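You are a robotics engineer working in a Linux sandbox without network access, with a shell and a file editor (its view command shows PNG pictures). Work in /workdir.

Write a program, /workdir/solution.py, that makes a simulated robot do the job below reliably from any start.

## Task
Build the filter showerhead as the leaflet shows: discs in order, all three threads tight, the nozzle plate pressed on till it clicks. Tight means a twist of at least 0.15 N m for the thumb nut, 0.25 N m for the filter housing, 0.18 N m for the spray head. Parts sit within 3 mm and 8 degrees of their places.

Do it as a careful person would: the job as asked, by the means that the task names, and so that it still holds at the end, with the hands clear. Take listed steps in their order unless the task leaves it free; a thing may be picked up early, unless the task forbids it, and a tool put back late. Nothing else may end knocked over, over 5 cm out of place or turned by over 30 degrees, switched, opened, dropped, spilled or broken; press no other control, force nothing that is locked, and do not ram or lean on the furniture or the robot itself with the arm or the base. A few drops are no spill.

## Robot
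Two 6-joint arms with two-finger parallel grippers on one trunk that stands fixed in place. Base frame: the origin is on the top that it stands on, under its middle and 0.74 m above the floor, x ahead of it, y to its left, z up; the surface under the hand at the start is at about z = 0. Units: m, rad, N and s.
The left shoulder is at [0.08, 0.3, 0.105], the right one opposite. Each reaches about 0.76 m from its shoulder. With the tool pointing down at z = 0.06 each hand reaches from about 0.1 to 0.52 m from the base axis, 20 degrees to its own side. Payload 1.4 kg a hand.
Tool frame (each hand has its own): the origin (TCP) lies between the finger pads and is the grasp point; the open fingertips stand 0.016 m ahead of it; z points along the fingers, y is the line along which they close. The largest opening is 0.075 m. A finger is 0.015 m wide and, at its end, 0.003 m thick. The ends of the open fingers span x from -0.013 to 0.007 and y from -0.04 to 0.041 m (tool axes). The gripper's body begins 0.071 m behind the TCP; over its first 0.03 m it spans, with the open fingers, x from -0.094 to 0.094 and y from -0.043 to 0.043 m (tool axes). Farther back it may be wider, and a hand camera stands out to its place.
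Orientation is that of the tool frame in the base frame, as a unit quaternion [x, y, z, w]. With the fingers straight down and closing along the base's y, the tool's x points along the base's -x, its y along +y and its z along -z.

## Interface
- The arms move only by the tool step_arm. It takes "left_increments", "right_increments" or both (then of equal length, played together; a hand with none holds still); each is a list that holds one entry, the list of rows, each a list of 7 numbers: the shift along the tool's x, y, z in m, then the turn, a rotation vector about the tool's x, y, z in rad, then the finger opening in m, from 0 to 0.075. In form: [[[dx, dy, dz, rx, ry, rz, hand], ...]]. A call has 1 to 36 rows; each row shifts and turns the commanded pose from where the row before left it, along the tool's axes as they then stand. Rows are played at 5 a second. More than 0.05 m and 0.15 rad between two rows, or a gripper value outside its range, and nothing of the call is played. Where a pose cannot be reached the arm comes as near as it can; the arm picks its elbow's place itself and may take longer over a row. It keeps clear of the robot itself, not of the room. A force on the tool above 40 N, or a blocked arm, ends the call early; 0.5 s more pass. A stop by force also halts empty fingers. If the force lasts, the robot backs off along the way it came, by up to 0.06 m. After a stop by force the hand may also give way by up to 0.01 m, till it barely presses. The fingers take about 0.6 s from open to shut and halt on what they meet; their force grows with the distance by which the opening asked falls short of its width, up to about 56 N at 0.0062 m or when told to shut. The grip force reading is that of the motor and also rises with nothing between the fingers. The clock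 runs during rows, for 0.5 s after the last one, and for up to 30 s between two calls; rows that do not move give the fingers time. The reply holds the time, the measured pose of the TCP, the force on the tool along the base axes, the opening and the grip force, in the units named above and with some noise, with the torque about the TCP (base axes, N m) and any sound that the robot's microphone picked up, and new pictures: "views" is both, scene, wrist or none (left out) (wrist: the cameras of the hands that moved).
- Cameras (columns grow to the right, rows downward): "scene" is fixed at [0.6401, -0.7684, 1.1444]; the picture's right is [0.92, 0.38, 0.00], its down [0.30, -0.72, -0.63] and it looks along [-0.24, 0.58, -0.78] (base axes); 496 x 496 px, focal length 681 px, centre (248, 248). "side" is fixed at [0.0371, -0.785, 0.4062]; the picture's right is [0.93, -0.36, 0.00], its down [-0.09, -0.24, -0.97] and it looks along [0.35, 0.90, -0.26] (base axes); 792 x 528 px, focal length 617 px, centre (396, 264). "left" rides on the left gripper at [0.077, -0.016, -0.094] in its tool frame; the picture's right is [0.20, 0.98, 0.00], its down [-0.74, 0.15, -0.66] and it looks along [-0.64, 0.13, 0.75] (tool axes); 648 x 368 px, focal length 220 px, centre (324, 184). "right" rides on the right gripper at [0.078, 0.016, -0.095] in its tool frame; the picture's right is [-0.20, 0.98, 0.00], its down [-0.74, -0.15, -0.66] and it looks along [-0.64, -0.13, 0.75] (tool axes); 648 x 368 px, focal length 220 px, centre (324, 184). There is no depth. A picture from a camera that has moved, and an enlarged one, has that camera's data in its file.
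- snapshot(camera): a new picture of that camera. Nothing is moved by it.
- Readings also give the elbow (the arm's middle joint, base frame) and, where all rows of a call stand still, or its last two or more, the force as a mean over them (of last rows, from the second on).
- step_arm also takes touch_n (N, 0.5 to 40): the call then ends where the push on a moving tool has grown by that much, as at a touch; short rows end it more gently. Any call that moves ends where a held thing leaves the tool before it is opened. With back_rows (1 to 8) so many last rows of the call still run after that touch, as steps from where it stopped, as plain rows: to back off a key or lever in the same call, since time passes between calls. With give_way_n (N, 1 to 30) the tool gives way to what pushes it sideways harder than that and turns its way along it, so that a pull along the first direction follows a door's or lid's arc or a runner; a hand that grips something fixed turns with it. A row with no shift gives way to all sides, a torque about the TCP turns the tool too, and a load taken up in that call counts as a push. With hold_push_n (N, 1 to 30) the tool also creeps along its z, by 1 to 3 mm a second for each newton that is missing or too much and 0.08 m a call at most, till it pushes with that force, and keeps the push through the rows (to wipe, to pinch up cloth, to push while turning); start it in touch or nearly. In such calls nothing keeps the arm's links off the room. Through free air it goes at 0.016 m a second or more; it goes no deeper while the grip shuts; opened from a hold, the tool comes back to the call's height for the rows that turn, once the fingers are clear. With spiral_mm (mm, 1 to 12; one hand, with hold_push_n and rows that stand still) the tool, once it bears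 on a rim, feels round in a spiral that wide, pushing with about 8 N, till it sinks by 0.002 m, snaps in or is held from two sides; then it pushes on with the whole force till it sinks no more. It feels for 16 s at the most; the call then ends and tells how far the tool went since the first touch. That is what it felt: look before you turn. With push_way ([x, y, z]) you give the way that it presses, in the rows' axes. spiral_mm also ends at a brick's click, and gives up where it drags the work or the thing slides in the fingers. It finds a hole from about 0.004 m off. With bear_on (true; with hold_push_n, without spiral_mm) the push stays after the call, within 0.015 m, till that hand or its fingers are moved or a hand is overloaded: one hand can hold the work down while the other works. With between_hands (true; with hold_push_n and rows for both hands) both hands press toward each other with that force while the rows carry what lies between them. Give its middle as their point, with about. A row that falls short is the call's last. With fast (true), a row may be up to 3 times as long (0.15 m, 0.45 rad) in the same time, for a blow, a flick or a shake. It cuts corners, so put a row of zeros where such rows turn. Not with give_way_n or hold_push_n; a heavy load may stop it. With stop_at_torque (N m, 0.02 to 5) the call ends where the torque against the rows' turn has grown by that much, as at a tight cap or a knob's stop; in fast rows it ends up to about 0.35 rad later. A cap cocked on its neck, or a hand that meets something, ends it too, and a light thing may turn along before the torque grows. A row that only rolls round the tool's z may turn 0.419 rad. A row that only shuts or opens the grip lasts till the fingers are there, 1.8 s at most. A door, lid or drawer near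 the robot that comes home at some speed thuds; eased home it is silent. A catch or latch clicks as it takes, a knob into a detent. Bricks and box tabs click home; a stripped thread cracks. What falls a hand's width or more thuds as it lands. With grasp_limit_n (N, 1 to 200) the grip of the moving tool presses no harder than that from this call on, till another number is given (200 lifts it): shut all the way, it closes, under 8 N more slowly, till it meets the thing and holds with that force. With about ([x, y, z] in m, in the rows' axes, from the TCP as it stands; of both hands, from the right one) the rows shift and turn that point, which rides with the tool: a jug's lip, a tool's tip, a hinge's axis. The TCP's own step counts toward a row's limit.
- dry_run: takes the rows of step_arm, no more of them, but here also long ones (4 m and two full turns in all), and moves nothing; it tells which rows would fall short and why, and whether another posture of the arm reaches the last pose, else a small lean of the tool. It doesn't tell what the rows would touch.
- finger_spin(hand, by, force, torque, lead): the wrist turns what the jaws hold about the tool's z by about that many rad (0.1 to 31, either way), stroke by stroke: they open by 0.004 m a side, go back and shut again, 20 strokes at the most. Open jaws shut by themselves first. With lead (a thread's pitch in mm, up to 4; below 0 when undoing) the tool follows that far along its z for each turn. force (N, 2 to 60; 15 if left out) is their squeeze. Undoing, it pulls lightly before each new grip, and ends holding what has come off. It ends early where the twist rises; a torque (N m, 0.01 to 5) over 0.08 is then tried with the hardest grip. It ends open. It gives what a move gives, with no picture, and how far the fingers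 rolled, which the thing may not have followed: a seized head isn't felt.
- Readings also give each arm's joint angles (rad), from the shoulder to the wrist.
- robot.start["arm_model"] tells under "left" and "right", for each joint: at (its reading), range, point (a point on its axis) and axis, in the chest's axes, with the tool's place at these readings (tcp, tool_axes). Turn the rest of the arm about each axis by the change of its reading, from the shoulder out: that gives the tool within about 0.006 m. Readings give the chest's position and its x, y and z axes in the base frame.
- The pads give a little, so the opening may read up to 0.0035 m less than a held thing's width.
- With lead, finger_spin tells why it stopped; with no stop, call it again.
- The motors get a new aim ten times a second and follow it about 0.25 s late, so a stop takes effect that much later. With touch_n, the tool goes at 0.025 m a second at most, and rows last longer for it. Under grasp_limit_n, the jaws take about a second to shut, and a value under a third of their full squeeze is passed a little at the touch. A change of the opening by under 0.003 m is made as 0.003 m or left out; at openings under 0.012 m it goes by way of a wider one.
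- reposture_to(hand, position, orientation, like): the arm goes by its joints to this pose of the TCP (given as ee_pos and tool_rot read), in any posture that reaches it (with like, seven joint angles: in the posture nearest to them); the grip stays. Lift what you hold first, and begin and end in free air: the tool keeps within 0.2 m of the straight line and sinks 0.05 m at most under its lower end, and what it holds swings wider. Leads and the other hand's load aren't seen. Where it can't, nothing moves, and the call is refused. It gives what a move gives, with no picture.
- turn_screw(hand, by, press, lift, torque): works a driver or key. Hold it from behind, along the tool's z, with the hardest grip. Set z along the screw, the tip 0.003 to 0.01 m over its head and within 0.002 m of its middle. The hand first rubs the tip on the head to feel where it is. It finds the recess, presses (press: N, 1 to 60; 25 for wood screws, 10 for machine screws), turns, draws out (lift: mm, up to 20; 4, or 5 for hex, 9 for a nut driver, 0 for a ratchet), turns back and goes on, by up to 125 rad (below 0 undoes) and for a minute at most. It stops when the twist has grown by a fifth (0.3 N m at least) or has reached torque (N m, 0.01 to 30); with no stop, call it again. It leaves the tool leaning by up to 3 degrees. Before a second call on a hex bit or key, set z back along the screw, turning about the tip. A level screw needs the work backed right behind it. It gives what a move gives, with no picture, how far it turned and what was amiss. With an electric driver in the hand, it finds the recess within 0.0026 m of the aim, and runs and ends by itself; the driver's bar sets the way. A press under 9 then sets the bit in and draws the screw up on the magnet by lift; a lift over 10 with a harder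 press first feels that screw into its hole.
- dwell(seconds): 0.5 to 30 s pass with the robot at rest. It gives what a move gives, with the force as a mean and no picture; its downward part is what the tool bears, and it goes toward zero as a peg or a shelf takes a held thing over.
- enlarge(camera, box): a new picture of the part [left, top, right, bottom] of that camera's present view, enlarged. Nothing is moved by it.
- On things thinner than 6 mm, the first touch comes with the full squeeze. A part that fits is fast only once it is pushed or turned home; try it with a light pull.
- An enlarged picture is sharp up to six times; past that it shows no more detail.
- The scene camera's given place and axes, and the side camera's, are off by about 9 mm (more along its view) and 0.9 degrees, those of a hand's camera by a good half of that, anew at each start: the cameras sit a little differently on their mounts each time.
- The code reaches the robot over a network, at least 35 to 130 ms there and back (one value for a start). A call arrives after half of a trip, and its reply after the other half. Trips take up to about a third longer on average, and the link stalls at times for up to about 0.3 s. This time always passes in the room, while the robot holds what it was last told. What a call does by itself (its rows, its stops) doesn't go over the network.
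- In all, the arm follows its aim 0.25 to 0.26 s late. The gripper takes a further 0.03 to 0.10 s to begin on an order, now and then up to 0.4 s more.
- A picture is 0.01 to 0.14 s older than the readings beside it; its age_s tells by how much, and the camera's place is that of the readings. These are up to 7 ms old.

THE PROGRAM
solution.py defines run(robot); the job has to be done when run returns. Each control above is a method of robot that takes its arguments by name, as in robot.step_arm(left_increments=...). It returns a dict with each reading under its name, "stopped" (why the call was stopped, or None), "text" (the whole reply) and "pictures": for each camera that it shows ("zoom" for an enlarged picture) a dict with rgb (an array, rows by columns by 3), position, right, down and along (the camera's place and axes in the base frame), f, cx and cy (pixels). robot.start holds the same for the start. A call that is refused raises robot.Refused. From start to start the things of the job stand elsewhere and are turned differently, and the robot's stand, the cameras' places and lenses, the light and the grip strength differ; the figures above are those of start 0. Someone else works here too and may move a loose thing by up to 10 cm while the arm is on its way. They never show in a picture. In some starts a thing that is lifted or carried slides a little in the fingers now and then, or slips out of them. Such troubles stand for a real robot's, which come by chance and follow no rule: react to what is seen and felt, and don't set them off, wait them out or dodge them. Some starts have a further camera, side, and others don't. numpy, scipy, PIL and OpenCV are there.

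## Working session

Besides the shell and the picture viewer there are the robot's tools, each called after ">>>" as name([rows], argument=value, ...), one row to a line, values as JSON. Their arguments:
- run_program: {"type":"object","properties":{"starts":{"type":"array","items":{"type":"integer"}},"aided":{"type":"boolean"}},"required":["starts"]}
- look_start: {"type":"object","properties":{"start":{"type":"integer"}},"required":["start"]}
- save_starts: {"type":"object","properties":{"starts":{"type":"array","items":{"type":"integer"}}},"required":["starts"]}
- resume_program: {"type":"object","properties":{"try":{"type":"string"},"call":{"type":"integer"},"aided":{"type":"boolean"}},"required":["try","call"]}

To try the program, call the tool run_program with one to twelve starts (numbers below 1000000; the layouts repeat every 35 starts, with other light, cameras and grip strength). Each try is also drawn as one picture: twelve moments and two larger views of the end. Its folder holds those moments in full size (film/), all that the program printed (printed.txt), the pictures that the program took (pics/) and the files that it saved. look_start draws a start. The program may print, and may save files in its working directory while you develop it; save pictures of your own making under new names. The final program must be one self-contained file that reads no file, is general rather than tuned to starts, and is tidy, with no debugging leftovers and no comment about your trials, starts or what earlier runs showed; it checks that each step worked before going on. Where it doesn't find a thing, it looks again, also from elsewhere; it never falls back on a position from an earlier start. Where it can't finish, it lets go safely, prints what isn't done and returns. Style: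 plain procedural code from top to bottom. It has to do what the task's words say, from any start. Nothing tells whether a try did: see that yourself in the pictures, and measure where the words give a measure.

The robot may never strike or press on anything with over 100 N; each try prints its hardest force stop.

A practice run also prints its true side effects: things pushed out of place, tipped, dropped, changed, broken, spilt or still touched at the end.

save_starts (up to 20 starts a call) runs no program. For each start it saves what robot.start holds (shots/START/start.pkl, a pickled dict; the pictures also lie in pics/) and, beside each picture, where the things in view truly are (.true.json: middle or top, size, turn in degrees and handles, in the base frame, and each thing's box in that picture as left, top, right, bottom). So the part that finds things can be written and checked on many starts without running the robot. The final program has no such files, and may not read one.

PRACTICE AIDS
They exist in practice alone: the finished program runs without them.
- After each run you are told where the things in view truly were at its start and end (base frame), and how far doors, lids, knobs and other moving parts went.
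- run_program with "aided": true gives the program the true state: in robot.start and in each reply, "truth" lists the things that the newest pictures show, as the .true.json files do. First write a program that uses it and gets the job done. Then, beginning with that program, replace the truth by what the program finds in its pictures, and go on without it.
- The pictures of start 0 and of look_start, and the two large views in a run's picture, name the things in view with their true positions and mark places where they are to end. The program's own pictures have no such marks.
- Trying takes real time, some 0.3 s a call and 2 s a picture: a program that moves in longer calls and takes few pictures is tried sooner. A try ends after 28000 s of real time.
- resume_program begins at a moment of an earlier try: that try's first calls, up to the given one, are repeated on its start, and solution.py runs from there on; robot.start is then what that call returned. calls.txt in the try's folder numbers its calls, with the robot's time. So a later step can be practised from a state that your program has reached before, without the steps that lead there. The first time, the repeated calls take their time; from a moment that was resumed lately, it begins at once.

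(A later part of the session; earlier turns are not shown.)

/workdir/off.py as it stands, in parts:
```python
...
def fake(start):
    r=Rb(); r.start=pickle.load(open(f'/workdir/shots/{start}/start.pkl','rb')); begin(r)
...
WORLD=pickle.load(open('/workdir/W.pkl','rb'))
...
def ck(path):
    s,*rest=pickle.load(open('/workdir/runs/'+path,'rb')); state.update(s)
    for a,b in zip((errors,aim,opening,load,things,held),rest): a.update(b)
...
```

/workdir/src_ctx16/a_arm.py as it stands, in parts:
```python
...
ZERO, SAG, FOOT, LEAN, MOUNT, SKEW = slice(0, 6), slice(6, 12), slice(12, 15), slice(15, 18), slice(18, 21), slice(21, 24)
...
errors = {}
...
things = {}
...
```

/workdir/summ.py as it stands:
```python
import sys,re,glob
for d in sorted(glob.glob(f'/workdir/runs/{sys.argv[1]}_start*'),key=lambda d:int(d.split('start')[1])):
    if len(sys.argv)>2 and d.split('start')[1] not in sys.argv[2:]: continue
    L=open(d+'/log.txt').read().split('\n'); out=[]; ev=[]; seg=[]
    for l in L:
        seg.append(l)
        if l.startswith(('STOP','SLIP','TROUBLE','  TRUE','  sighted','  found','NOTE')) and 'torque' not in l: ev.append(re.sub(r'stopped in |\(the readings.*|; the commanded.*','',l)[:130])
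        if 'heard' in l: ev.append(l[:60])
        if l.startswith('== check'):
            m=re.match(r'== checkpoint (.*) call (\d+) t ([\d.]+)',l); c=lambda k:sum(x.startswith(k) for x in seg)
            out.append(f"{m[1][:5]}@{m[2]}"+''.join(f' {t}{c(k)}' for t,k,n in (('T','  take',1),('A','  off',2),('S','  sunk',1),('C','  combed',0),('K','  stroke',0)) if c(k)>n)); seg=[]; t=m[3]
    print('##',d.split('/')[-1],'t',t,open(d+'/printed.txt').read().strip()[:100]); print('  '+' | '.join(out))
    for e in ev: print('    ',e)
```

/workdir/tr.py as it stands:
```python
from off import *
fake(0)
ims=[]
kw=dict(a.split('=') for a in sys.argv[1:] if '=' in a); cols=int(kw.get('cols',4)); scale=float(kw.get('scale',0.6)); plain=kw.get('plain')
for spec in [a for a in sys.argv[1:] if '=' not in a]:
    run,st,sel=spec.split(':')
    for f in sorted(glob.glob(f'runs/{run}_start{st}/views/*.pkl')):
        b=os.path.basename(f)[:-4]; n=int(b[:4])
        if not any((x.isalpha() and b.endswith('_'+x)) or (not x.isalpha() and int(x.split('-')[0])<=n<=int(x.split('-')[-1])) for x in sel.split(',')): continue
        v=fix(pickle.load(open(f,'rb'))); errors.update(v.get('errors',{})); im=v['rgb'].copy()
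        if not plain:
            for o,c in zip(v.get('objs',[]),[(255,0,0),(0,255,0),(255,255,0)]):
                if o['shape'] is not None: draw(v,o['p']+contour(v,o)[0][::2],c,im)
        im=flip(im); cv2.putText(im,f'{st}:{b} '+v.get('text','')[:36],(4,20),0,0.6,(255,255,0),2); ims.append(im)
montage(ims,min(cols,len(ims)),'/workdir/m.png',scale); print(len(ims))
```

>>> run_program(starts=[1088,1093,1097,1102,1103,1117])

```text
start 1088: the program ran to its end; ended at 1955 s after 1154 calls; force stops 0; side effects: none; picture: runs/089_start1088/film.png
truly, at the start (base frame, m): housing seal middle [0.265, 0.067, 0.02], turned -135.0 degrees; mesh screen middle [0.555, 0.459, 0.004], turned -16.0 degrees; copper filter disc middle [0.74, 0.249, 0.007], turned -42.0 degrees; calcium filter disc middle [0.394, 0.397, 0.007], turned -140.0 degrees; carbon filter disc middle [0.605, 0.135, 0.007], turned -70.0 degrees; clay filter disc middle [0.524, 0.27, 0.007], turned -133.0 degrees; zeolite filter disc middle [0.3, 0.194, 0.007], turned 58.0 degrees; mesh screen middle [0.641, 0.248, 0.004], turned -117.0 degrees; flow limiter middle [0.267, -0.111, 0.01], turned 127.0 degrees; rubber washer middle [0.217, 0.02, 0.019], turned -132.0 degrees; thumb nut middle [0.652, 0.366, 0.007], turned 66.0 degrees; filter housing middle [0.161, -0.137, 0.029], turned -101.0 degrees; spray head middle [0.409, 0.28, 0.031], turned -140.0 degrees; nozzle plate middle [0.335, -0.009, 0.007], turned 178.0 degrees; masking tape middle [0.262, -0.488, 0.013], turned -140.0 degrees
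truly, at the end (base frame, m): housing seal middle [0.43, 0.135, 0.063], turned -114.0 degrees; mesh screen middle [0.432, 0.135, 0.151], turned -60.0 degrees; copper filter disc middle [0.432, 0.134, 0.088], turned -68.0 degrees; calcium filter disc middle [0.431, 0.134, 0.101], turned 175.0 degrees; carbon filter disc middle [0.432, 0.135, 0.114], turned -59.0 degrees; clay filter disc middle [0.431, 0.134, 0.127], turned -179.0 degrees; zeolite filter disc middle [0.432, 0.134, 0.14], turned 52.0 degrees; mesh screen middle [0.432, 0.134, 0.078], turned -149.0 degrees; flow limiter middle [0.431, 0.135, 0.195], turned 157.0 degrees; rubber washer middle [0.431, 0.135, 0.199], turned -100.0 degrees; thumb nut middle [0.431, 0.134, 0.161], turned 28.0 degrees; filter housing middle [0.431, 0.134, 0.131], turned 164.0 degrees; spray head middle [0.431, 0.134, 0.214], turned -174.0 degrees; nozzle plate middle [0.431, 0.134, 0.243], turned -123.0 degrees; masking tape middle [0.262, -0.488, 0.013], turned -140.0 degrees

start 1093: the program ran to its end; ended at 1761 s after 1028 calls; force stops 0; side effects: none; picture: runs/089_start1093/film.png
truly, at the start (base frame, m): housing seal middle [0.221, 0.032, 0.02], turned -135.0 degrees; mesh screen middle [0.55, 0.181, 0.004], turned 110.0 degrees; copper filter disc middle [0.509, 0.107, 0.007], turned -24.0 degrees; calcium filter disc middle [0.291, 0.366, 0.007], turned -157.0 degrees; carbon filter disc middle [0.328, -0.007, 0.007], turned -65.0 degrees; clay filter disc middle [0.48, 0.224, 0.007], turned -45.0 degrees; zeolite filter disc middle [0.443, 0.005, 0.007], turned -59.0 degrees; mesh screen middle [0.658, 0.23, 0.004], turned 46.0 degrees; flow limiter middle [0.078, -0.013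, 0.01], turned -9.0 degrees; rubber washer middle [0.178, -0.005, 0.016], turned -140.0 degrees; thumb nut middle [0.574, 0.45, 0.007], turned 56.0 degrees; filter housing middle [0.193, -0.145, 0.029], turned 7.0 degrees; spray head middle [0.397, -0.23, 0.031], turned -95.0 degrees; nozzle plate middle [0.534, -0.094, 0.007], turned 2.0 degrees; masking tape middle [0.226, -0.523, 0.013], turned -140.0 degrees; leaflet middle [0.752, 0.089, 0.133], turned -134.0 degrees
truly, at the end (base frame, m): housing seal middle [0.396, 0.099, 0.063], turned 139.0 degrees; mesh screen middle [0.396, 0.099, 0.151], turned -29.0 degrees; copper filter disc middle [0.397, 0.099, 0.088], turned -23.0 degrees; calcium filter disc middle [0.396, 0.1, 0.101], turned 140.0 degrees; carbon filter disc middle [0.397, 0.099, 0.114], turned -124.0 degrees; clay filter disc middle [0.396, 0.098, 0.127], turned -127.0 degrees; zeolite filter disc middle [0.396, 0.099, 0.14], turned -139.0 degrees; mesh screen middle [0.397, 0.099, 0.078], turned 30.0 degrees; flow limiter middle [0.078, -0.013, 0.01], turned -9.0 degrees; rubber washer middle [0.178, -0.005, 0.016], turned -140.0 degrees; thumb nut middle [0.396, 0.099, 0.161], turned -3.0 degrees; filter housing middle [0.396, 0.099, 0.131], turned -119.0 degrees; spray head middle [0.397, -0.23, 0.031], turned -95.0 degrees; nozzle plate middle [0.534, -0.094, 0.007], turned 2.0 degrees; masking tape middle [0.226, -0.523, 0.013], turned -140.0 degrees
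A mishap: neither hand can take the flow limiter.
A mishap: neither hand can take the flow limiter.
A mishap: neither hand can take the flow limiter.
A mishap: neither hand can take the flow limiter.
A mishap: neither hand can take the flow limiter.
A mishap: neither hand can take the flow limiter.
A mishap: neither hand can take the flow limiter.
Stopped: the flow limiter could not be fitted. Not done: flow limiter, washer, spray head, nozzle plate.

start 1097: the program ran to its end; ended at 2187 s after 1357 calls; force stops 0; side effects: none; picture: runs/089_start1097/film.png
truly, at the start (base frame, m): housing seal middle [0.34, -0.115, 0.02], turned -90.0 degrees; mesh screen middle [0.521, 0.092, 0.004], turned -18.0 degrees; copper filter disc middle [0.138, 0.213, 0.007], turned 61.0 degrees; calcium filter disc middle [0.438, 0.18, 0.007], turned 12.0 degrees; carbon filter disc middle [0.42, 0.383, 0.007], turned -74.0 degrees; clay filter disc middle [0.451, 0.295, 0.007], turned -50.0 degrees; zeolite filter disc middle [0.268, 0.113, 0.007], turned 27.0 degrees; mesh screen middle [0.321, 0.198, 0.004], turned 146.0 degrees; flow limiter middle [0.278, -0.048, 0.01], turned 109.0 degrees; rubber washer middle [0.336, -0.18, 0.016], turned -81.0 degrees; thumb nut middle [0.497, 0.0, 0.007], turned 4.0 degrees; filter housing middle [0.552, -0.131, 0.029], turned -96.0 degrees; spray head middle [0.337, -0.039, 0.031], turned 94.0 degrees; nozzle plate middle [0.436, -0.273, 0.007], turned -140.0 degrees; leaflet middle [0.661, 0.375, 0.133], turned -85.0 degrees; masking tape middle [0.73, -0.51, 0.013], turned -95.0 degrees
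truly, at the end (base frame, m): housing seal middle [0.409, 0.05, 0.063], turned -92.0 degrees; mesh screen middle [0.411, 0.05, 0.151], turned -39.0 degrees; copper filter disc middle [0.411, 0.05, 0.089], turned 27.0 degrees; calcium filter disc middle [0.411, 0.05, 0.101], turned -13.0 degrees; carbon filter disc middle [0.41, 0.05, 0.114], turned -128.0 degrees; clay filter disc middle [0.41, 0.05, 0.127], turned -94.0 degrees; zeolite filter disc middle [0.41, 0.049, 0.14], turned 24.0 degrees; mesh screen middle [0.411, 0.05, 0.078], turned 137.0 degrees; flow limiter middle [0.41, 0.05, 0.195], turned 75.0 degrees; rubber washer middle [0.41, 0.05, 0.199], turned 6.0 degrees; thumb nut middle [0.41, 0.05, 0.161], turned 20.0 degrees; filter housing middle [0.41, 0.05, 0.131], turned 153.0 degrees; spray head middle [0.41, 0.05, 0.214], turned -3.0 degrees; nozzle plate middle [0.41, 0.05, 0.243], turned -110.0 degrees; leaflet middle [0.661, 0.375, 0.133], turned -85.0 degrees

start 1102: the program ran to its end; ended at 2131 s after 1327 calls; force stops 0; side effects: none; picture: runs/089_start1102/film.png
truly, at the start (base frame, m): housing seal middle [0.34, -0.215, 0.02], turned -90.0 degrees; mesh screen middle [0.511, 0.171, 0.004], turned 130.0 degrees; copper filter disc middle [0.511, 0.045, 0.007], turned -20.0 degrees; calcium filter disc middle [0.263, 0.111, 0.007], turned 51.0 degrees; carbon filter disc middle [0.513, -0.033, 0.007], turned 51.0 degrees; clay filter disc middle [0.391, 0.17, 0.007], turned -76.0 degrees; zeolite filter disc middle [0.458, 0.268, 0.007], turned -1.0 degrees; mesh screen middle [0.211, 0.324, 0.004], turned -85.0 degrees; flow limiter middle [0.459, -0.363, 0.01], turned -134.0 degrees; rubber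 washer middle [0.352, -0.28, 0.016], turned -95.0 degrees; thumb nut middle [0.416, 0.059, 0.007], turned -62.0 degrees; filter housing middle [0.551, -0.188, 0.029], turned 170.0 degrees; spray head middle [0.273, -0.013, 0.031], turned -75.0 degrees; nozzle plate middle [0.223, -0.393, 0.007], turned 36.0 degrees; leaflet middle [0.713, 0.202, 0.133], turned -89.0 degrees
truly, at the end (base frame, m): housing seal middle [0.41, -0.051, 0.063], turned -51.0 degrees; mesh screen middle [0.41, -0.05, 0.078], turned 118.0 degrees; copper filter disc middle [0.41, -0.049, 0.088], turned 2.0 degrees; calcium filter disc middle [0.41, -0.049, 0.101], turned 17.0 degrees; carbon filter disc middle [0.41, -0.05, 0.114], turned 106.0 degrees; clay filter disc middle [0.411, -0.05, 0.127], turned 160.0 degrees; zeolite filter disc middle [0.41, -0.049, 0.14], turned -129.0 degrees; mesh screen middle [0.41, -0.049, 0.151], turned 116.0 degrees; flow limiter middle [0.41, -0.05, 0.195], turned -86.0 degrees; thumb nut middle [0.41, -0.05, 0.161], turned -95.0 degrees; filter housing middle [0.41, -0.05, 0.131], turned -140.0 degrees; spray head middle [0.41, -0.05, 0.214], turned -110.0 degrees; nozzle plate middle [0.41, -0.05, 0.243], turned 161.0 degrees
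A mishap: the housing slipped out of the fingers.

start 1103: the program ran to its end; ended at 2126 s after 1273 calls; force stops 0; side effects: none; picture: runs/089_start1103/film.png
truly, at the start (base frame, m): housing seal middle [0.29, -0.165, 0.02], turned -90.0 degrees; mesh screen middle [0.38, 0.14, 0.004], turned -166.0 degrees; copper filter disc middle [0.224, 0.035, 0.007], turned 179.0 degrees; calcium filter disc middle [0.196, -0.084, 0.007], turned 155.0 degrees; carbon filter disc middle [0.482, 0.091, 0.007], turned 171.0 degrees; clay filter disc middle [0.27, 0.108, 0.007], turned -79.0 degrees; zeolite filter disc middle [0.302, 0.348, 0.007], turned 15.0 degrees; mesh screen middle [0.425, 0.316, 0.004], turned 113.0 degrees; flow limiter middle [0.293, -0.343, 0.01], turned -7.0 degrees; rubber washer middle [0.297, -0.229, 0.016], turned -90.0 degrees; thumb nut middle [0.48, 0.018, 0.007], turned 45.0 degrees; filter housing middle [0.462, -0.161, 0.029], turned -3.0 degrees; spray head middle [0.425, -0.316, 0.031], turned -28.0 degrees; nozzle plate middle [0.186, -0.174, 0.007], turned -84.0 degrees; leaflet middle [0.646, 0.197, 0.133], turned -87.0 degrees
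truly, at the end (base frame, m): housing seal middle [0.359, 0.0, 0.063], turned -42.0 degrees; mesh screen middle [0.36, 0.001, 0.078], turned -171.0 degrees; copper filter disc middle [0.36, 0.001, 0.088], turned 161.0 degrees; calcium filter disc middle [0.361, 0.0, 0.101], turned 143.0 degrees; carbon filter disc middle [0.361, 0.0, 0.114], turned -154.0 degrees; clay filter disc middle [0.361, 0.0, 0.127], turned -78.0 degrees; zeolite filter disc middle [0.361, 0.0, 0.14], turned -40.0 degrees; mesh screen middle [0.36, 0.0, 0.151], turned 64.0 degrees; flow limiter middle [0.36, 0.0, 0.195], turned 72.0 degrees; rubber washer middle [0.359, 0.0, 0.199], turned -61.0 degrees; thumb nut middle [0.36, 0.0, 0.161], turned 27.0 degrees; filter housing middle [0.36, 0.0, 0.131], turned 127.0 degrees; spray head middle [0.36, 0.0, 0.214], turned 9.0 degrees; nozzle plate middle [0.36, 0.0, 0.243], turned -54.0 degrees; leaflet middle [0.646, 0.197, 0.133], turned -87.0 degrees

start 1117: the program ran to its end; ended at 2129 s after 1317 calls; force stops 0; side effects: none; picture: runs/089_start1117/film.png
truly, at the start (base frame, m): housing seal middle [0.294, -0.071, 0.02], turned -91.0 degrees; mesh screen middle [0.451, 0.005, 0.004], turned -51.0 degrees; copper filter disc middle [0.294, 0.184, 0.007], turned -60.0 degrees; calcium filter disc middle [0.133, 0.212, 0.007], turned -119.0 degrees; carbon filter disc middle [0.471, 0.473, 0.007], turned 146.0 degrees; clay filter disc middle [0.387, 0.245, 0.007], turned 150.0 degrees; zeolite filter disc middle [0.49, 0.36, 0.007], turned 58.0 degrees; mesh screen middle [0.236, 0.4, 0.004], turned 93.0 degrees; flow limiter middle [0.353, -0.2, 0.01], turned -150.0 degrees; rubber washer middle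 [0.29, -0.13, 0.02], turned -90.0 degrees; thumb nut middle [0.335, 0.317, 0.007], turned 100.0 degrees; filter housing middle [0.48, 0.134, 0.029], turned -45.0 degrees; spray head middle [0.442, -0.336, 0.031], turned 175.0 degrees; nozzle plate middle [0.538, -0.158, 0.007], turned 101.0 degrees; leaflet middle [0.661, 0.308, 0.133], turned -88.0 degrees; masking tape middle [0.68, -0.46, 0.013], turned -95.0 degrees
truly, at the end (base frame, m): housing seal middle [0.36, 0.1, 0.063], turned -123.0 degrees; mesh screen middle [0.36, 0.1, 0.078], turned -59.0 degrees; copper filter disc middle [0.36, 0.099, 0.088], turned -72.0 degrees; calcium filter disc middle [0.36, 0.099, 0.101], turned -148.0 degrees; carbon filter disc middle [0.361, 0.1, 0.114], turned 84.0 degrees; clay filter disc middle [0.36, 0.099, 0.127], turned 122.0 degrees; zeolite filter disc middle [0.361, 0.1, 0.14], turned 13.0 degrees; mesh screen middle [0.36, 0.099, 0.151], turned -30.0 degrees; flow limiter middle [0.36, 0.1, 0.195], turned -112.0 degrees; rubber washer middle [0.36, 0.1, 0.199], turned -29.0 degrees; thumb nut middle [0.36, 0.1, 0.161], turned 49.0 degrees; filter housing middle [0.36, 0.1, 0.131], turned 177.0 degrees; spray head middle [0.36, 0.1, 0.214], turned -137.0 degrees; nozzle plate middle [0.36, 0.1, 0.243], turned 178.0 degrees; leaflet middle [0.661, 0.308, 0.133], turned -88.0 degrees
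```

```bash
cd /workdir && python summ.py 089 | cut -c1-420; ls runs/089_start1093; cat > t_l8.py <<'E'
from off import *
fake(0); ck('089_start1093/ck_stopped.pkl')
print([ (t['name'],t['centre']) for t in WORLD[8] if 'limiter' in t['name']])
t=things['flow limiter']; print(t['p'],t['axis'],errors['left'][FOOT],errors['right'][FOOT],things['stand']['p'])
E
python t_l8.py; cat feas.py; python tr.py 089:1093:again cols=4 scale=0.4
```

```text
## 089_start1088 t 1955.3 
  surve@66 | seal@131 C1 | first@176 | coppe@257 T3 | calci@304 | carbo@354 | clay @400 | zeoli@444 | secon@495 | thumb@683 K16 | housi@871 T2 K12 | flow @908 | washe@972 C1 | spray@1093 K10 | nozzl@1154
       TEXT 1148 heard: snap
## 089_start1093 t 1760.8 A mishap: neither hand can take the flow limiter.
A mishap: neither hand can take the flow limiter.

  surve@66 | seal@153 C2 | first@237 T2 | coppe@288 | calci@367 T2 | carbo@451 T2 | clay @501 | zeoli@548 | secon@602 | thumb@791 S2 K15 | housi@963 A3 K12 | stopp@1028
     TROUBLE neither hand can take the flow limiter
       sighted 0.43 [66. -7.]
       found 0.68 [62. -9. 11.] [0. 0. 1.]
     TROUBLE neither hand can take the flow limiter
       sighted 0.48 [66. -8.]
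       found 0.66 [60. -4. 10.] [0. 0. 1.]
     TROUBLE neither hand can take the flow limiter
       sighted 0.52 [64. -5.]
       found 0.68 [61. -6. 10.] [0. 0. 1.]
     TROUBLE neither hand can take the flow limiter
       sighted 0.49 [65. -8.]
       found 0.66 [60. -4. 10.] [0. 0. 1.]
     TROUBLE neither hand can take the flow limiter
       sighted 0.54 [65. -3.]
       found 0.69 [62. -7. 10.] [0. 0. 1.]
     TROUBLE neither hand can take the flow limiter
       sighted 0.48 [65. -7.]
       found 0.71 [61. -6. 10.] [0. 0. 1.]
     TROUBLE neither hand can take the flow limiter
## 089_start1097 t 2186.9 
  surve@67 | seal@163 C2 | first@215 | coppe@294 T2 | calci@351 | carbo@396 | clay @441 | zeoli@495 | secon@543 | thumb@740 K17 | housi@940 T2 K11 | flow @982 | washe@1068 T2 C1 | spray@1260 T2 A3 K12 | nozzl@1357 T2
       sighted 0.55 [265.   8.]
       sighted 0.54 [311.  -1.]
       sighted 0.51 [300.  27.]
       found 0.22 [291.  26.  40.] [ 0.93 -0.01 -0.36]
       found 0.66 [322.  10.  24.] [-0.62  0.73  0.29]
       TEXT 1348 heard: snap
## 089_start1102 t 2130.8 A mishap: the housing slipped out of the fingers.
  surve@66 | seal@127 C1 | first@208 T2 | coppe@255 | calci@328 T2 | carbo@375 | clay @452 T2 | zeoli@527 T2 | secon@607 T2 | thumb@810 S2 K18 | housi@984 T2 K11 | flow @1039 A3 | washe@1109 | spray@1263 K11 | nozzl@1327
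     STOP 831 row 6 (right hand): the held thing left the tool
     TROUBLE the housing slipped out of the fingers
       sighted 0.99 [ 567. -202.]
       sighted 0.56 [ 665. -236.]
       sighted 0.54 [ 484. -170.]
       found 0.52 [ 568. -198.   29.] [-0.72  0.69 -0.  ]
       TEXT 1318 heard: snap
## 089_start1103 t 2125.9 
  surve@66 | seal@185 C3 | first@232 | coppe@292 T2 | calci@346 | carbo@405 | clay @483 T2 | zeoli@525 | secon@573 | thumb@763 K17 | housi@956 T2 K12 | flow @1002 | washe@1066 C1 | spray@1211 K11 | nozzl@1273
       sighted 0.8 [183.  11.]
       found 0.75 [182.  12.   8.] [0. 0. 1.]
       TEXT 1267 heard: snap
## 089_start1117 t 2129.1 
  surve@66 | seal@133 C1 | first@180 | coppe@263 T2 | calci@344 T2 | carbo@391 | clay @436 | zeoli@485 | secon@529 | thumb@732 S2 K17 | housi@946 T3 K12 | flow @997 | washe@1057 C1 | spray@1220 K13 | nozzl@1317 T2
       sighted 0.98 [514.  72.]
       sighted 0.69 [444. 130.]
       sighted 0.61 [454.  93.]
       found 0.37 [513.  67.  29.] [ 0.32 -0.95 -0.01]
       TEXT 1311 heard: snap
calls.txt
ck_calcium_disc.pkl
ck_carbon_disc.pkl
ck_clay_disc.pkl
ck_copper_disc.pkl
ck_first_mesh.pkl
ck_housing.pkl
ck_seal.pkl
ck_second_mesh.pkl
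ck_stopped.pkl
ck_survey.pkl
ck_thumb_nut.pkl
ck_zeolite_disc.pkl
film
film.png
log.txt
pics
printed.txt
solution.py
views
views_66.pkl
[('flow limiter', [0.078, -0.013, 0.01])]
[ 0.0611 -0.0063  0.    ] [0. 0. 1.] [-0.0006  0.0001 -0.0041] [ 0.0018  0.0032 -0.0014] [0.3811 0.1048 0.    ]
from off import *
import time
def layout(s,seed=0):
    fake(0); things.clear(); tried.clear(); rs=np.random.RandomState(seed*100+s); T=list(WORLD[s])
    for h in SIDE:
        errors[h]=USUAL+(seed>0)*SPREAD*0.7*rs.randn(24); errors[h][FOOT.start+2]*=0.3
        q=REST; sg=SIDE[h]; state['reply']=dict(state['reply']); state['reply'][h+'_joint angles']=[-sg*q[0],q[1],0,q[2],q[3],np.pi/2,0]; state['reply'][h+'_ee_pos']=forward(h,q)[0]
    sl=next(t for t in T if t['name']=='housing seal'); yaw=rad(sl['yaw']); A=turn(2,yaw+np.pi/2); c=np.array(sl['centre'])*[1,1,0]
    at=lambda n,p,y: thing_at(n,np.r_[p[0],p[1],0,0,0,y])
    note(at('stand',c+A@[0.07,0.164,0],yaw)); note(at('board',c+A@[0,-0.025,0],yaw))
    L=[t for t in T if t['name']=='leaflet']
    note(at('leaflet',L[0]['centre']+A@[-0.012,-0.01,0],rad(L[0]['yaw']+4)) if L else at('leaflet',c+A@[0.35,0.41,0],yaw+0.14))
    note_wall()
    for n in PARTS:
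        t=next((t for t in T if t['name'].startswith(TN.get(n,n))),None)
        if t is None: continue
        T.remove(t); th=at(n,t['centre'],rad(t['yaw']))
        if n=='washer' and t['tilt']>10:
            d=unit((np.array(t['centre'])-things['board']['p']-turn(2,yaw)@[0.046,0,0])*[1,1,0]); th['axis']=UP*np.cos(rad(t['tilt']))+d*np.sin(rad(t['tilt'])); th['p']=np.array(t['centre'])-0.0025*th['axis']
        note(th)
import off
off.share=lambda v,c,p: np.zeros(p.shape[:-1])
def plan(n):
    uses=uses_at_tower(n); cost,hand,tilt,hd=choose_grasp(things[n],uses)
    if cost<=0.6: return ''
    state['views']=[]; sh=choose_shift(things[n],uses)
    return f" {n[:5]}:{cost:.1f}/{sh[0]:.1f}"+(f"t{np.degrees(sh[2]):.0f}" if np.isfinite(sh[0]) else '')+('!!!' if np.isinf(min(cost,sh[0])) else '')
if __name__=='__main__':
  seed=int(sys.argv[1])
  for s in map(int,sys.argv[2:]):
    layout(s,seed); out=''; t0=time.time()
    for n in PARTS:
        if n not in things: out+=f' ({n[:5]})'; continue
        out+=plan(n)
        if n in THREADS:
            try: w=widest_stroke(n); out+=f' [{n[:4]} {np.degrees(w[3]-w[4]):.0f}]' if w[3]-w[4]<1.3 else ''
            except Trouble: out+=f' [{n} !!!]'
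        note(dict(things[n],p=tower_at(PARTS[n]['seat']),axis=UP))
    print(s,np.round(tower_at(0)[:2],2),out,round(time.time()-t0),flush=True)
12
```

View /workdir/runs/089_start1093/film.png

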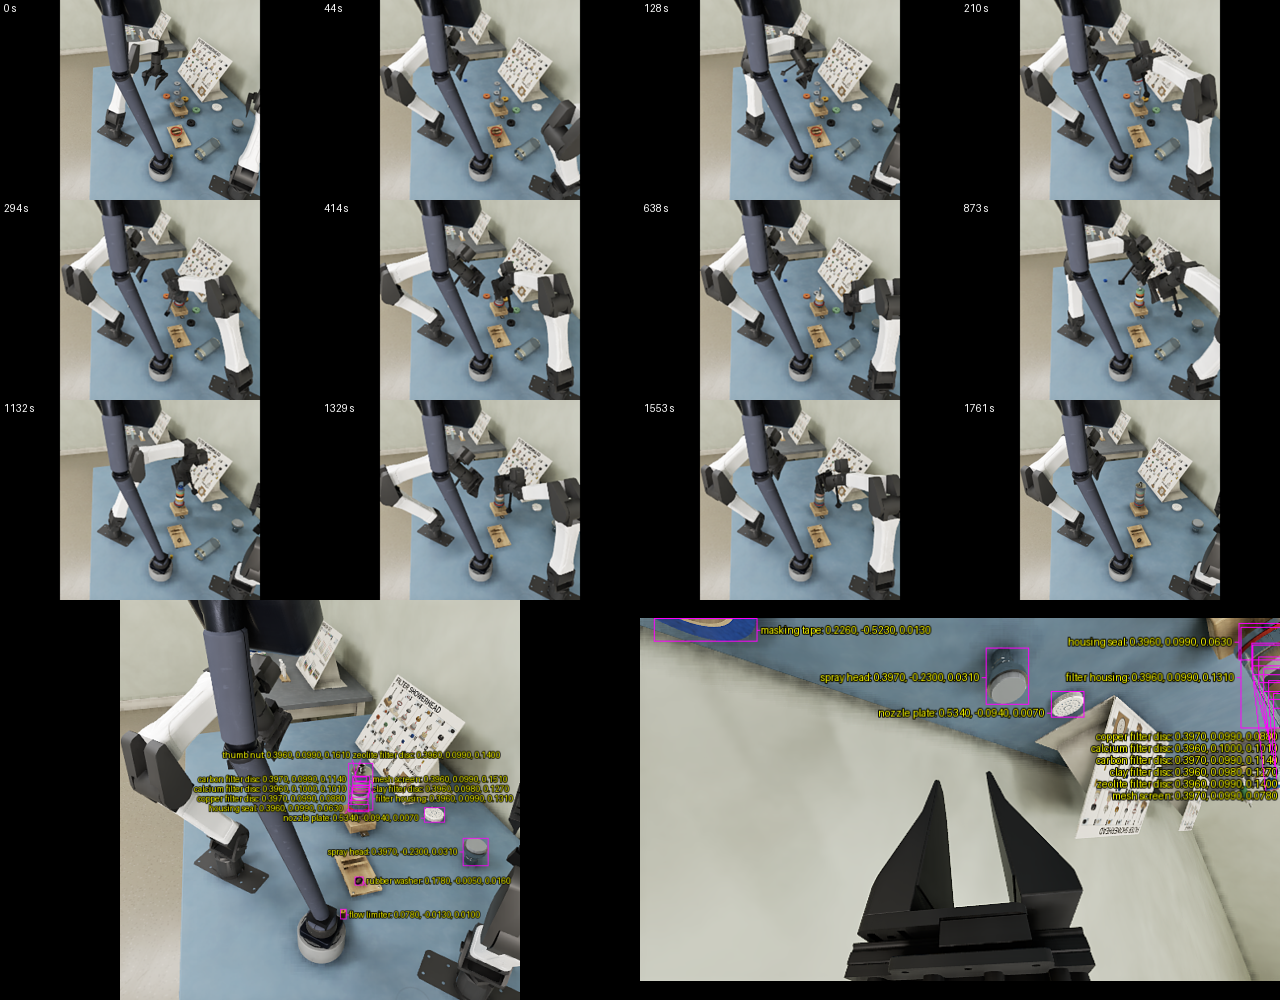

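View /workdir/m.png

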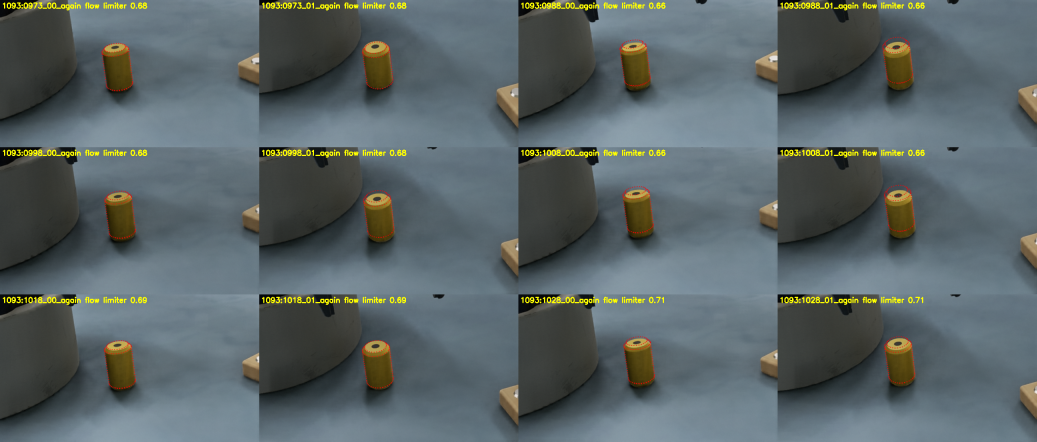

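```bash
cd /workdir && sed -n 60,246p src/i_parts.py; cat src/g_calib.py; grep -n MAST src/*.py
```

```text
    """Enters a thing, with the room that it takes, among those that are known."""
    name, p, yaw = thing["name"], thing["p"], thing["yaw"]
    if name == "leaflet":
        posts = [post(p + turn(2, yaw) @ [0, y, 0], 0, top, (0.215, 0.1 - top / 3), yaw) for y, top in ((0.012, 0.04), (0.02, 0.1), (0.03, 0.16), (0.04, 0.22), (0.05, 0.28))]
    elif name == "board":
        posts = [post(p, 0, 0.008, (0.07, 0.04), yaw), post(p + turn(2, yaw) @ [-0.024, 0, 0], 0, 0.016, (0.015, 0.034), yaw),
                 post(p + turn(2, yaw) @ [0.046, 0, 0], 0, 0.014, (0.006, 0.006), yaw)]
    elif name == "stand":
        posts = [post(p, 0, 0.031, (0.051, 0.041), yaw), post(p, 0, 0.006, (0.071, 0.012), yaw), post(p, 0.031, 0.075), post(p, 0.005, 0.168)]
    elif name == "housing" and thing["axis"][2] < 0.7:
        yaw = np.arctan2(thing["axis"][1], thing["axis"][0])
        posts = [post(middle_of(thing), 0, top, (0.066, half), yaw) for half, top in ((0.029, 0.044), (0.02, 0.058))]
    else:
        (radius, height), lean = thing["shape"][:, :2].max(0), norm(thing["axis"][:2])
        posts = [post(middle_of(thing), np.hypot(radius, lean * height / 2), p[2] + height * abs(thing["axis"][2]) + radius * lean)]
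    things[name] = dict(thing, posts=posts)


def sightings(name, views, middle, reach, posts):
    """The thing at the places where it fits these views best, each with how sure that is; 1 is a clear sight."""
    kind, shape = KINDS[name]
    found = []
    for pose, like in [each for marks in (kind, f"{kind} rim") if marks in MARKS for each in candidates(marks, views, middle, reach, posts)]:
        if kind in ("seal", "washer"):
            pose, like = improve(partial(likeness, kind, views), pose[None], [0.004, 0.004, 0.002, 0.3, 0.3, 0], 400)
        thing = dict(thing_at(name, pose), sure=like)
        if shape is not None:
            guesses = [dict(thing, shape=each) for each in ((MESH, DISC) if kind == "pale" else (shape,))]
            fits = refine(guesses, views, (5, 3, 2, 1))
            thing = dict(guesses[fits.argmax()], sure=0.6 * like + fits.max())
        if kind == "housing" and beside(thing["p"] + np.outer([0.01, 0.06, 0.11], thing["axis"]), posts).min() < 0.018:
            thing["sure"] -= 0.3
        if kind == "block":
            turns = np.c_[np.tile([*thing["p"], 0, 0], (60, 1)), np.radians(np.arange(0, 180, 3))]
            thing["yaw"] = turns[likeness(kind, views, turns).argmax(), 5]
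        found.append(thing)
    return found


def spot(name, views, middle=TABLE, reach=0.62):
    """A thing where it fits these views best, clear of the things that are known."""
    found = sightings(name, views, middle, reach, obstacles(*things) if name in ("seal", "washer") else obstacles(name, "seal", "washer"))
    if not found:
        raise Trouble(f"the {name} is not seen")
    return max(found, key=lambda thing: thing["sure"])


def spot_together(names, views):
    """Notes things that may be mistaken for each other, the plainest first; those that seemed to lie by it are sought anew."""
    rest = [spot(name, views) for name in names]
    while rest:
        *rest, best = sorted(rest, key=lambda thing: thing["sure"])
        note(best)
        posts = np.array(things[best["name"]]["posts"])
        rest = [spot(thing["name"], views) if beside(thing["p"], posts).min() < 0.025 else thing for thing in rest]


# ---------------------------------------------------------------- looking over the table

SURVEY = np.array([[-0.3, -0.3, 1.7, 1.3, 0.3, -1.1], [0, -0.3, 1.8, 1.2, 0.5, -1.7], [0.2, -0.2, 1.4, 1.4, 0.6, -1.9],
                   [0.85, -0.42, 1.88, 1.4, 1, -1.2], [1.1, -0.55, 1.92, 1.3, 0.4, -1.8], [0.4, -0.5, 1.8, 1.3, 0.2, -1.2],
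                   [-0.2, -0.45, 1.8, 1.35, 0, 0], [-0.6, -0.4, 1.8, 1.3, -0.4, 1.4]])


def sweep(hand, swing=0.0):
    """Pictures of the table from high postures."""
    views = []
    for q in (SURVEY + [swing, 0, 0, 0, 0, 0]) * [SIDE[hand], 1, 1, 1, SIDE[hand], SIDE[hand]]:
        if clearance(hand, q, obstacles()) > 0.01:
            travel(hand, q)
            views.append(snapshot(hand))
    travel(hand, REST)
    return views


def contrast(disc, views):
    """How the tint of a disc's top differs from that of the table around it."""
    points = disc["p"] + np.array([hoop(15, 10), hoop(38, 0)])
    tints = [np.median(sample(tint(view), project(view, points)), 1) for view in views
             if inside(view, project(view, points[0])).all() and not behind_robot(view, points[0], 0).any()]
    return np.median([top - around for top, around in tints] or [np.zeros(3)], 0)


def identify(views):
    """Calibrates the arms on the views and finds everything in them; the discs are told apart by comparing their tops."""
    calibrate_roughly(views)
    note(spot("leaflet", views, TABLE, 0.85))
    spot_together(["board", "stand", *TOPS, "thumb nut", "spray head", "nozzle plate"], views)
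    discs = [things[name] for name in TOPS]
    refine(discs + [things["stand"], things["thumb nut"]], views, (3, 2, 1), arms=True)
    order = linear_sum_assignment(np.sqrt(cdist(list(TOPS.values()), [contrast(disc, views) for disc in discs])))[1]
    for name, k in zip(TOPS, order):
        note(dict(discs[k], name=name, shape=KINDS[name][1], p=discs[k]["p"] * [1, 1, 0]))
    for name in ("flow limiter", "housing"):
        note(spot(name, views))
    for name in ("seal", "washer"):
        note(spot(name, views, things["board"]["p"], 0.08))


def note_wall():
    """Keeps the arms off the wall, which runs behind the leaflet, parallel to the board."""
    leaflet, board = things["leaflet"], things["board"]
    back = turn(2, board["yaw"])[:, 1]
    back = back * np.sign(back @ (leaflet["p"] - board["p"]))
    things["wall"] = {"posts": [post(leaflet["p"] + 0.605 * back, 0, 2, (2, 0.5), board["yaw"])]}


def out_of_sight(name, point, eyes):
    """From which of these places other things hide a point of a thing."""
    posts, sight = obstacles(name, "board"), eyes + np.linspace(0.1, 0.9, 9)[:, None, None] * (point - eyes)
    return ((beside(sight, posts) < 0.008) & (sight[..., 2:] < posts[:, 3] + 0.003)).any((0, 2))


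def look_at(hand, point, tilt, distance, swing, slant, more_posts=(), name=None):
    """Takes a hand's camera to where it sees a point, or a named thing there, about as asked; tells whether there is such a place.

    The swing is counted from the way the arm reaches out, the slant from the middle of the picture toward the fingers."""
    wishes = np.stack(np.meshgrid(np.arange(-1.8, 1.81, 0.15), np.arange(-0.6, 0.61, 0.15), (1, 1.2, 1.45, 1.9)), -1).reshape(-1, 3)
    axes = tool_axes(bearing(hand, point) + swing + wishes[:, 0], tilt + wishes[:, 1])
    offset, camera = camera_at(hand, np.zeros(3), axes)
    eyes = point - unit(camera @ [0, slant, 1]) * distance * wishes[:, 2:]
    q = joints_for(hand, eyes - offset, axes)
    cost = norm(wishes * [1, 1.5, 1.5] - [0, 0, 1.5]) + (2 * out_of_sight(name, point, eyes) if name else 0)
    cost[(slack(q) < 0.08) | (clearance(hand, q, np.vstack([obstacles(), *more_posts]), 0.04) < 0.02)] = np.inf
    if np.isfinite(cost.min()):
        travel(hand, q[cost.argmin()])
    return np.isfinite(cost.min())


def looks_at_stand(height, looks, radius):
    """Pictures of the stand at a height, from each hand and from each of these looks that it can take."""
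    views = []
    for hand in SIDE:
        for look in looks:
            if look_at(hand, tower_at(height), *look, [post(tower_at(0), 0.03, 0.18)]):
                views += [snapshot(hand)] + ([close_up(hand, tower_at(height), radius)] if radius else [])
        travel(hand, REST)
    return views


def measure(views):
    """Fits the stand and the parts that stand flat on the table to the views, and the arms' errors along with them."""
    firm = [dict(things[name], p=things[name]["p"] * [1, 1, 0], play=(0.01, 0, 0))
            for name in KINDS if name not in ("leaflet", "board", "housing", "seal", "washer")]
    refine(firm, views, (14, 7, 3, 2, 1), arms=True)
    say("firm", [norm((errors[hand] - USUAL) / SPREAD).round(1) for hand in SIDE])  # dev
    for thing in firm:
        note(thing)


def look_over(swing):
    """Finds everything and learns how the arms stand, from two sweeps and ever closer looks at the stand."""
    sweeps = [sweep(hand, swing) for hand in SIDE]
    for views in sweeps:
        find_cast(views)
        find_tips(views)
    wide = sweeps[0] + sweeps[1]
    identify(wide)
    note_wall()
    views = wide + looks_at_stand(0.04, ((0.2, 0.32, -0.6, -0.25), (0.2, 0.32, 0.6, -0.25)), 0)
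    measure(views)
    near = looks_at_stand(0.11, ((0.6, 0.19, -0.9, -0.2), (0.85, 0.19, 0, 0), (0.6, 0.19, 0.9, -0.2)), 0.075)
    measure(views + near)
    for hand in SIDE:
        fits = [best_fit([dict(things["stand"], play=(0.003, 0.003, 0.01))], [view], 3)[1] for view in near[1::2] if view["hand"] == hand]
        say("stand", hand, np.round(fits, 2))  # dev
        if not fits or np.median(fits) < 0.48:
            raise Trouble(f"the {hand} hand's pictures do not agree on the stand")
    for name in ("board", "housing", "seal", "washer"):
        note(spot(name, views + near[::2], middle_of(things[name]), 0.025))
    state["views"] = [blanked(view) for view in wide]


def survey():
    """Looks over the table, from other postures again if need be."""
    for hand in SIDE:
        follow(hand, np.linspace(joints(hand), REST, 9)[1:])
    for swing in (0, -0.1):
        try:
            return look_over(swing)
        except Trouble as trouble:
            print(f"Looking again: {trouble}.")
            for hand in SIDE:
                travel(hand, REST)
            things.clear()
            errors.update(left=USUAL.copy(), right=USUAL.copy())
    return look_over(-0.2)


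# ---------------------------------------------------------------- learning how the arms really stand

def tip_corners(gap):
    return np.array([[0.007, s * (gap / 2 + 0.0015), 0.016] for s in (1, -1)])


def find_tips(views):
    """The pixels of the two fingertips, which stay in place while the background changes."""
    grey = np.median([view["rgb"].mean(-1, dtype=np.float32) for view in views], 0).astype(np.float32)
    fine = cv2.resize(grey, None, fx=5, fy=5, interpolation=cv2.INTER_CUBIC)
    dark = fine < (np.percentile(grey, 10) + np.percentile(grey, 50)) / 2
    labels = cv2.connectedComponents(dark.astype(np.uint8))[1]
    rows, columns = np.nonzero(labels == np.bincount(labels[dark]).argmax())
    p, axes = true_pose(views[0]["hand"], views[0]["q"])
    guesses = project(views[0], p + tip_corners(views[0]["gap"]) @ axes.T)[:, 0]
    tips = []
    for guess in guesses:
        side = (columns / 5 - guesses.mean()) * (guess - guesses.mean()) > 0
        top = np.sort(rows[side])[12]
        tips.append([columns[side & (rows < top + 9)].mean() / 5 - 0.4, top / 5 - 0.7])
    state["tips", views[0]["hand"]] = views[0], np.array(tips)


def softened(miss, scale):
    """Misses whose squares grow only slowly beyond a scale."""
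    return np.sign(miss) * scale * np.sqrt(np.log1p((miss / scale) ** 2))


def cameras(views):
    return np.array([view["p"] for view in views]), np.array([view["R"] for view in views])


def calibrate(views, misses, more=()):
    """Finds the arms' errors, and more unknowns, that make the misses seen from these views least."""
    hands = np.array([view["hand"] for view in views])
    q = np.array([view["q"] for view in views])

    def total(x):
        p, axes, rest = np.zeros((len(q), 3)), np.zeros((len(q), 3, 3)), [x[:48]]
        for hand, e in zip(SIDE, USUAL + SPREAD * x[:48].reshape(2, 24)):
            p[hands == hand], axes[hands == hand] = camera_at(hand, *true_pose(hand, q[hands == hand], e), e)
            view, tips = state["tips", hand]
            offset, mounted = camera_at(hand, np.zeros(3), np.eye(3), e)
            rest.append(6 * (project(dict(view, p=offset, R=mounted), tip_corners(view["gap"])) - tips).ravel())
        return np.concatenate([misses(x[48:], p, axes), *rest])

    x = least_squares(total, np.concatenate([(errors[hand] - USUAL) / SPREAD for hand in SIDE] + [more]), max_nfev=6).x
    errors.update(zip(SIDE, USUAL + SPREAD * x[:48].reshape(2, 24)))
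    for view in views:
        placed(view)
    return x[48:]


def calibrate_roughly(views):
    """Makes the views agree on where the coloured patches lie, whatever they are."""
    calibrate(views, lambda *_: [])
    spots = [(i, np.r_[(pixel - view["c"]) / view["f"], 1], colour) for i, view in enumerate(views) for pixel, colour in blobs(view)]
    if len(spots) < 10:
        raise Trouble("too little is seen on the table")
    index, ways, colours = (np.array(column) for column in zip(*spots))
    a, b = np.nonzero((index[:, None] < index) & (norm((colours[:, None] - colours) * [0.4, 1, 1]) < 0.25))

    def apart(p, axes):
        way = apply(axes[index], ways)
        ground = p[index] + way * (0.01 - p[index, 2:]) / np.minimum(way[:, 2:], -0.1)
        return (ground[a] - ground[b])[:, :2]

    for reach in (0.1, 0.04, 0.015):
        near = norm(apart(*cameras(views))) < reach
        a, b = a[near], b[near]
        calibrate(views, lambda _, p, axes: softened(apart(p, axes).ravel(), reach / 5) / 0.003)


# ---------------------------------------------------------------- measuring where things are

def refine(things, views, reaches=(3, 2, 1), arms=False):
    """Shifts and tilts things, each by about its play, till their outlines lie on the edges in the views.

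    The reaches, in mm, say how far off an edge may be in each round. With arms, the arms' errors are learnt too."""
    first = np.array([[thing["p"], thing["axis"]] for thing in things])
    play = np.array([thing["play"] for thing in things])
    frames = np.array([frame(axis) for axis in first[:, 1]])
    x = np.zeros(5 * len(things))

    def moves(x):
        x = x.reshape(-1, 5)
        return x[:, :3] * play[:, [0, 0, 1]], rot(apply(frames[:, :, :2], x[:, 3:] * play[:, 2:]))

    for reach in reaches:
        turns, found = moves(x)[1], []
        for k, thing in enumerate(things):
            for i, view in enumerate(views):
                points, normals = contour(view, thing)
                if len(points) > 5:
                    pixels = max(1.5, reach / 1000 * view["f"] / norm(view["p"] - thing["p"]))
                    at = project(view, thing["p"] + points)
                    if pixels > 8:
                        edge, trust = edges(view, at + best_shift(view, at, normals, pixels), normals, 3 + pixels / 8)
                    else:
                        edge, trust = edges(view, at, normals, pixels)
                    weight = np.sqrt(trust * 10000 / view["f"] / (len(points) + 30))
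                    found.append(np.c_[np.tile([k, i, view["f"], max(0.5, pixels / 4)], (len(points), 1)), points @ turns[k], normals, edge - view["c"], weight, trust])
        if not found:
            return np.zeros(len(things))
        found = np.vstack(found)
        (k, i), (f, scale), (weight, trust) = found[:, :2].T.astype(int), found[:, 2:4].T, found[:, 11:].T

        def off_edge(x, p, axes):
            shifts, turns = moves(x)
            local = np.einsum("ni,nij->nj", (first[:, 0] + shifts)[k] + np.einsum("nij,nj->ni", turns[k], found[:, 4:7]) - p[i], axes[i])
            return ((f[:, None] * local[:, :2] / local[:, 2:] - found[:, 9:11]) * found[:, 7:9]).sum(1)

        def misses(x, p, axes):
            return np.r_[weight * softened(off_edge(x, p, axes), scale), x]

        x = calibrate(views, misses, x) if arms else least_squares(misses, x, args=cameras(views), max_nfev=8).x
        for thing, (p, axis), shift, turned in zip(things, first, *moves(x)):
            thing.update(p=p + shift, axis=turned @ axis)
    on_edge = trust * np.exp(-(off_edge(x, *cameras(views)) / (1.5 * scale)) ** 2)
    return np.bincount(k, on_edge, len(things)) / (np.bincount(k, minlength=len(things)) + 10)
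src/a_arm.py:23:MAST = np.array([(0, 0, 0.01, 0.055)] + [(-0.3 * max(z - 0.1, 0), 0, z, 0.04) for z in np.arange(0.06, 0.7, 0.04)])
src/c_plan.py:58:    fixed = np.vstack([np.c_[others, sizes + 0.012], MAST, [(*foot(OTHER[hand])[:2], z, 0.07) for z in (0.02, 0.09)]])
src/e_match.py:64:        view["robot"] = np.vstack([own, np.column_stack(arm_balls(OTHER[hand], *view["other"])), MAST * [1, 1, 1, 0.8],
```

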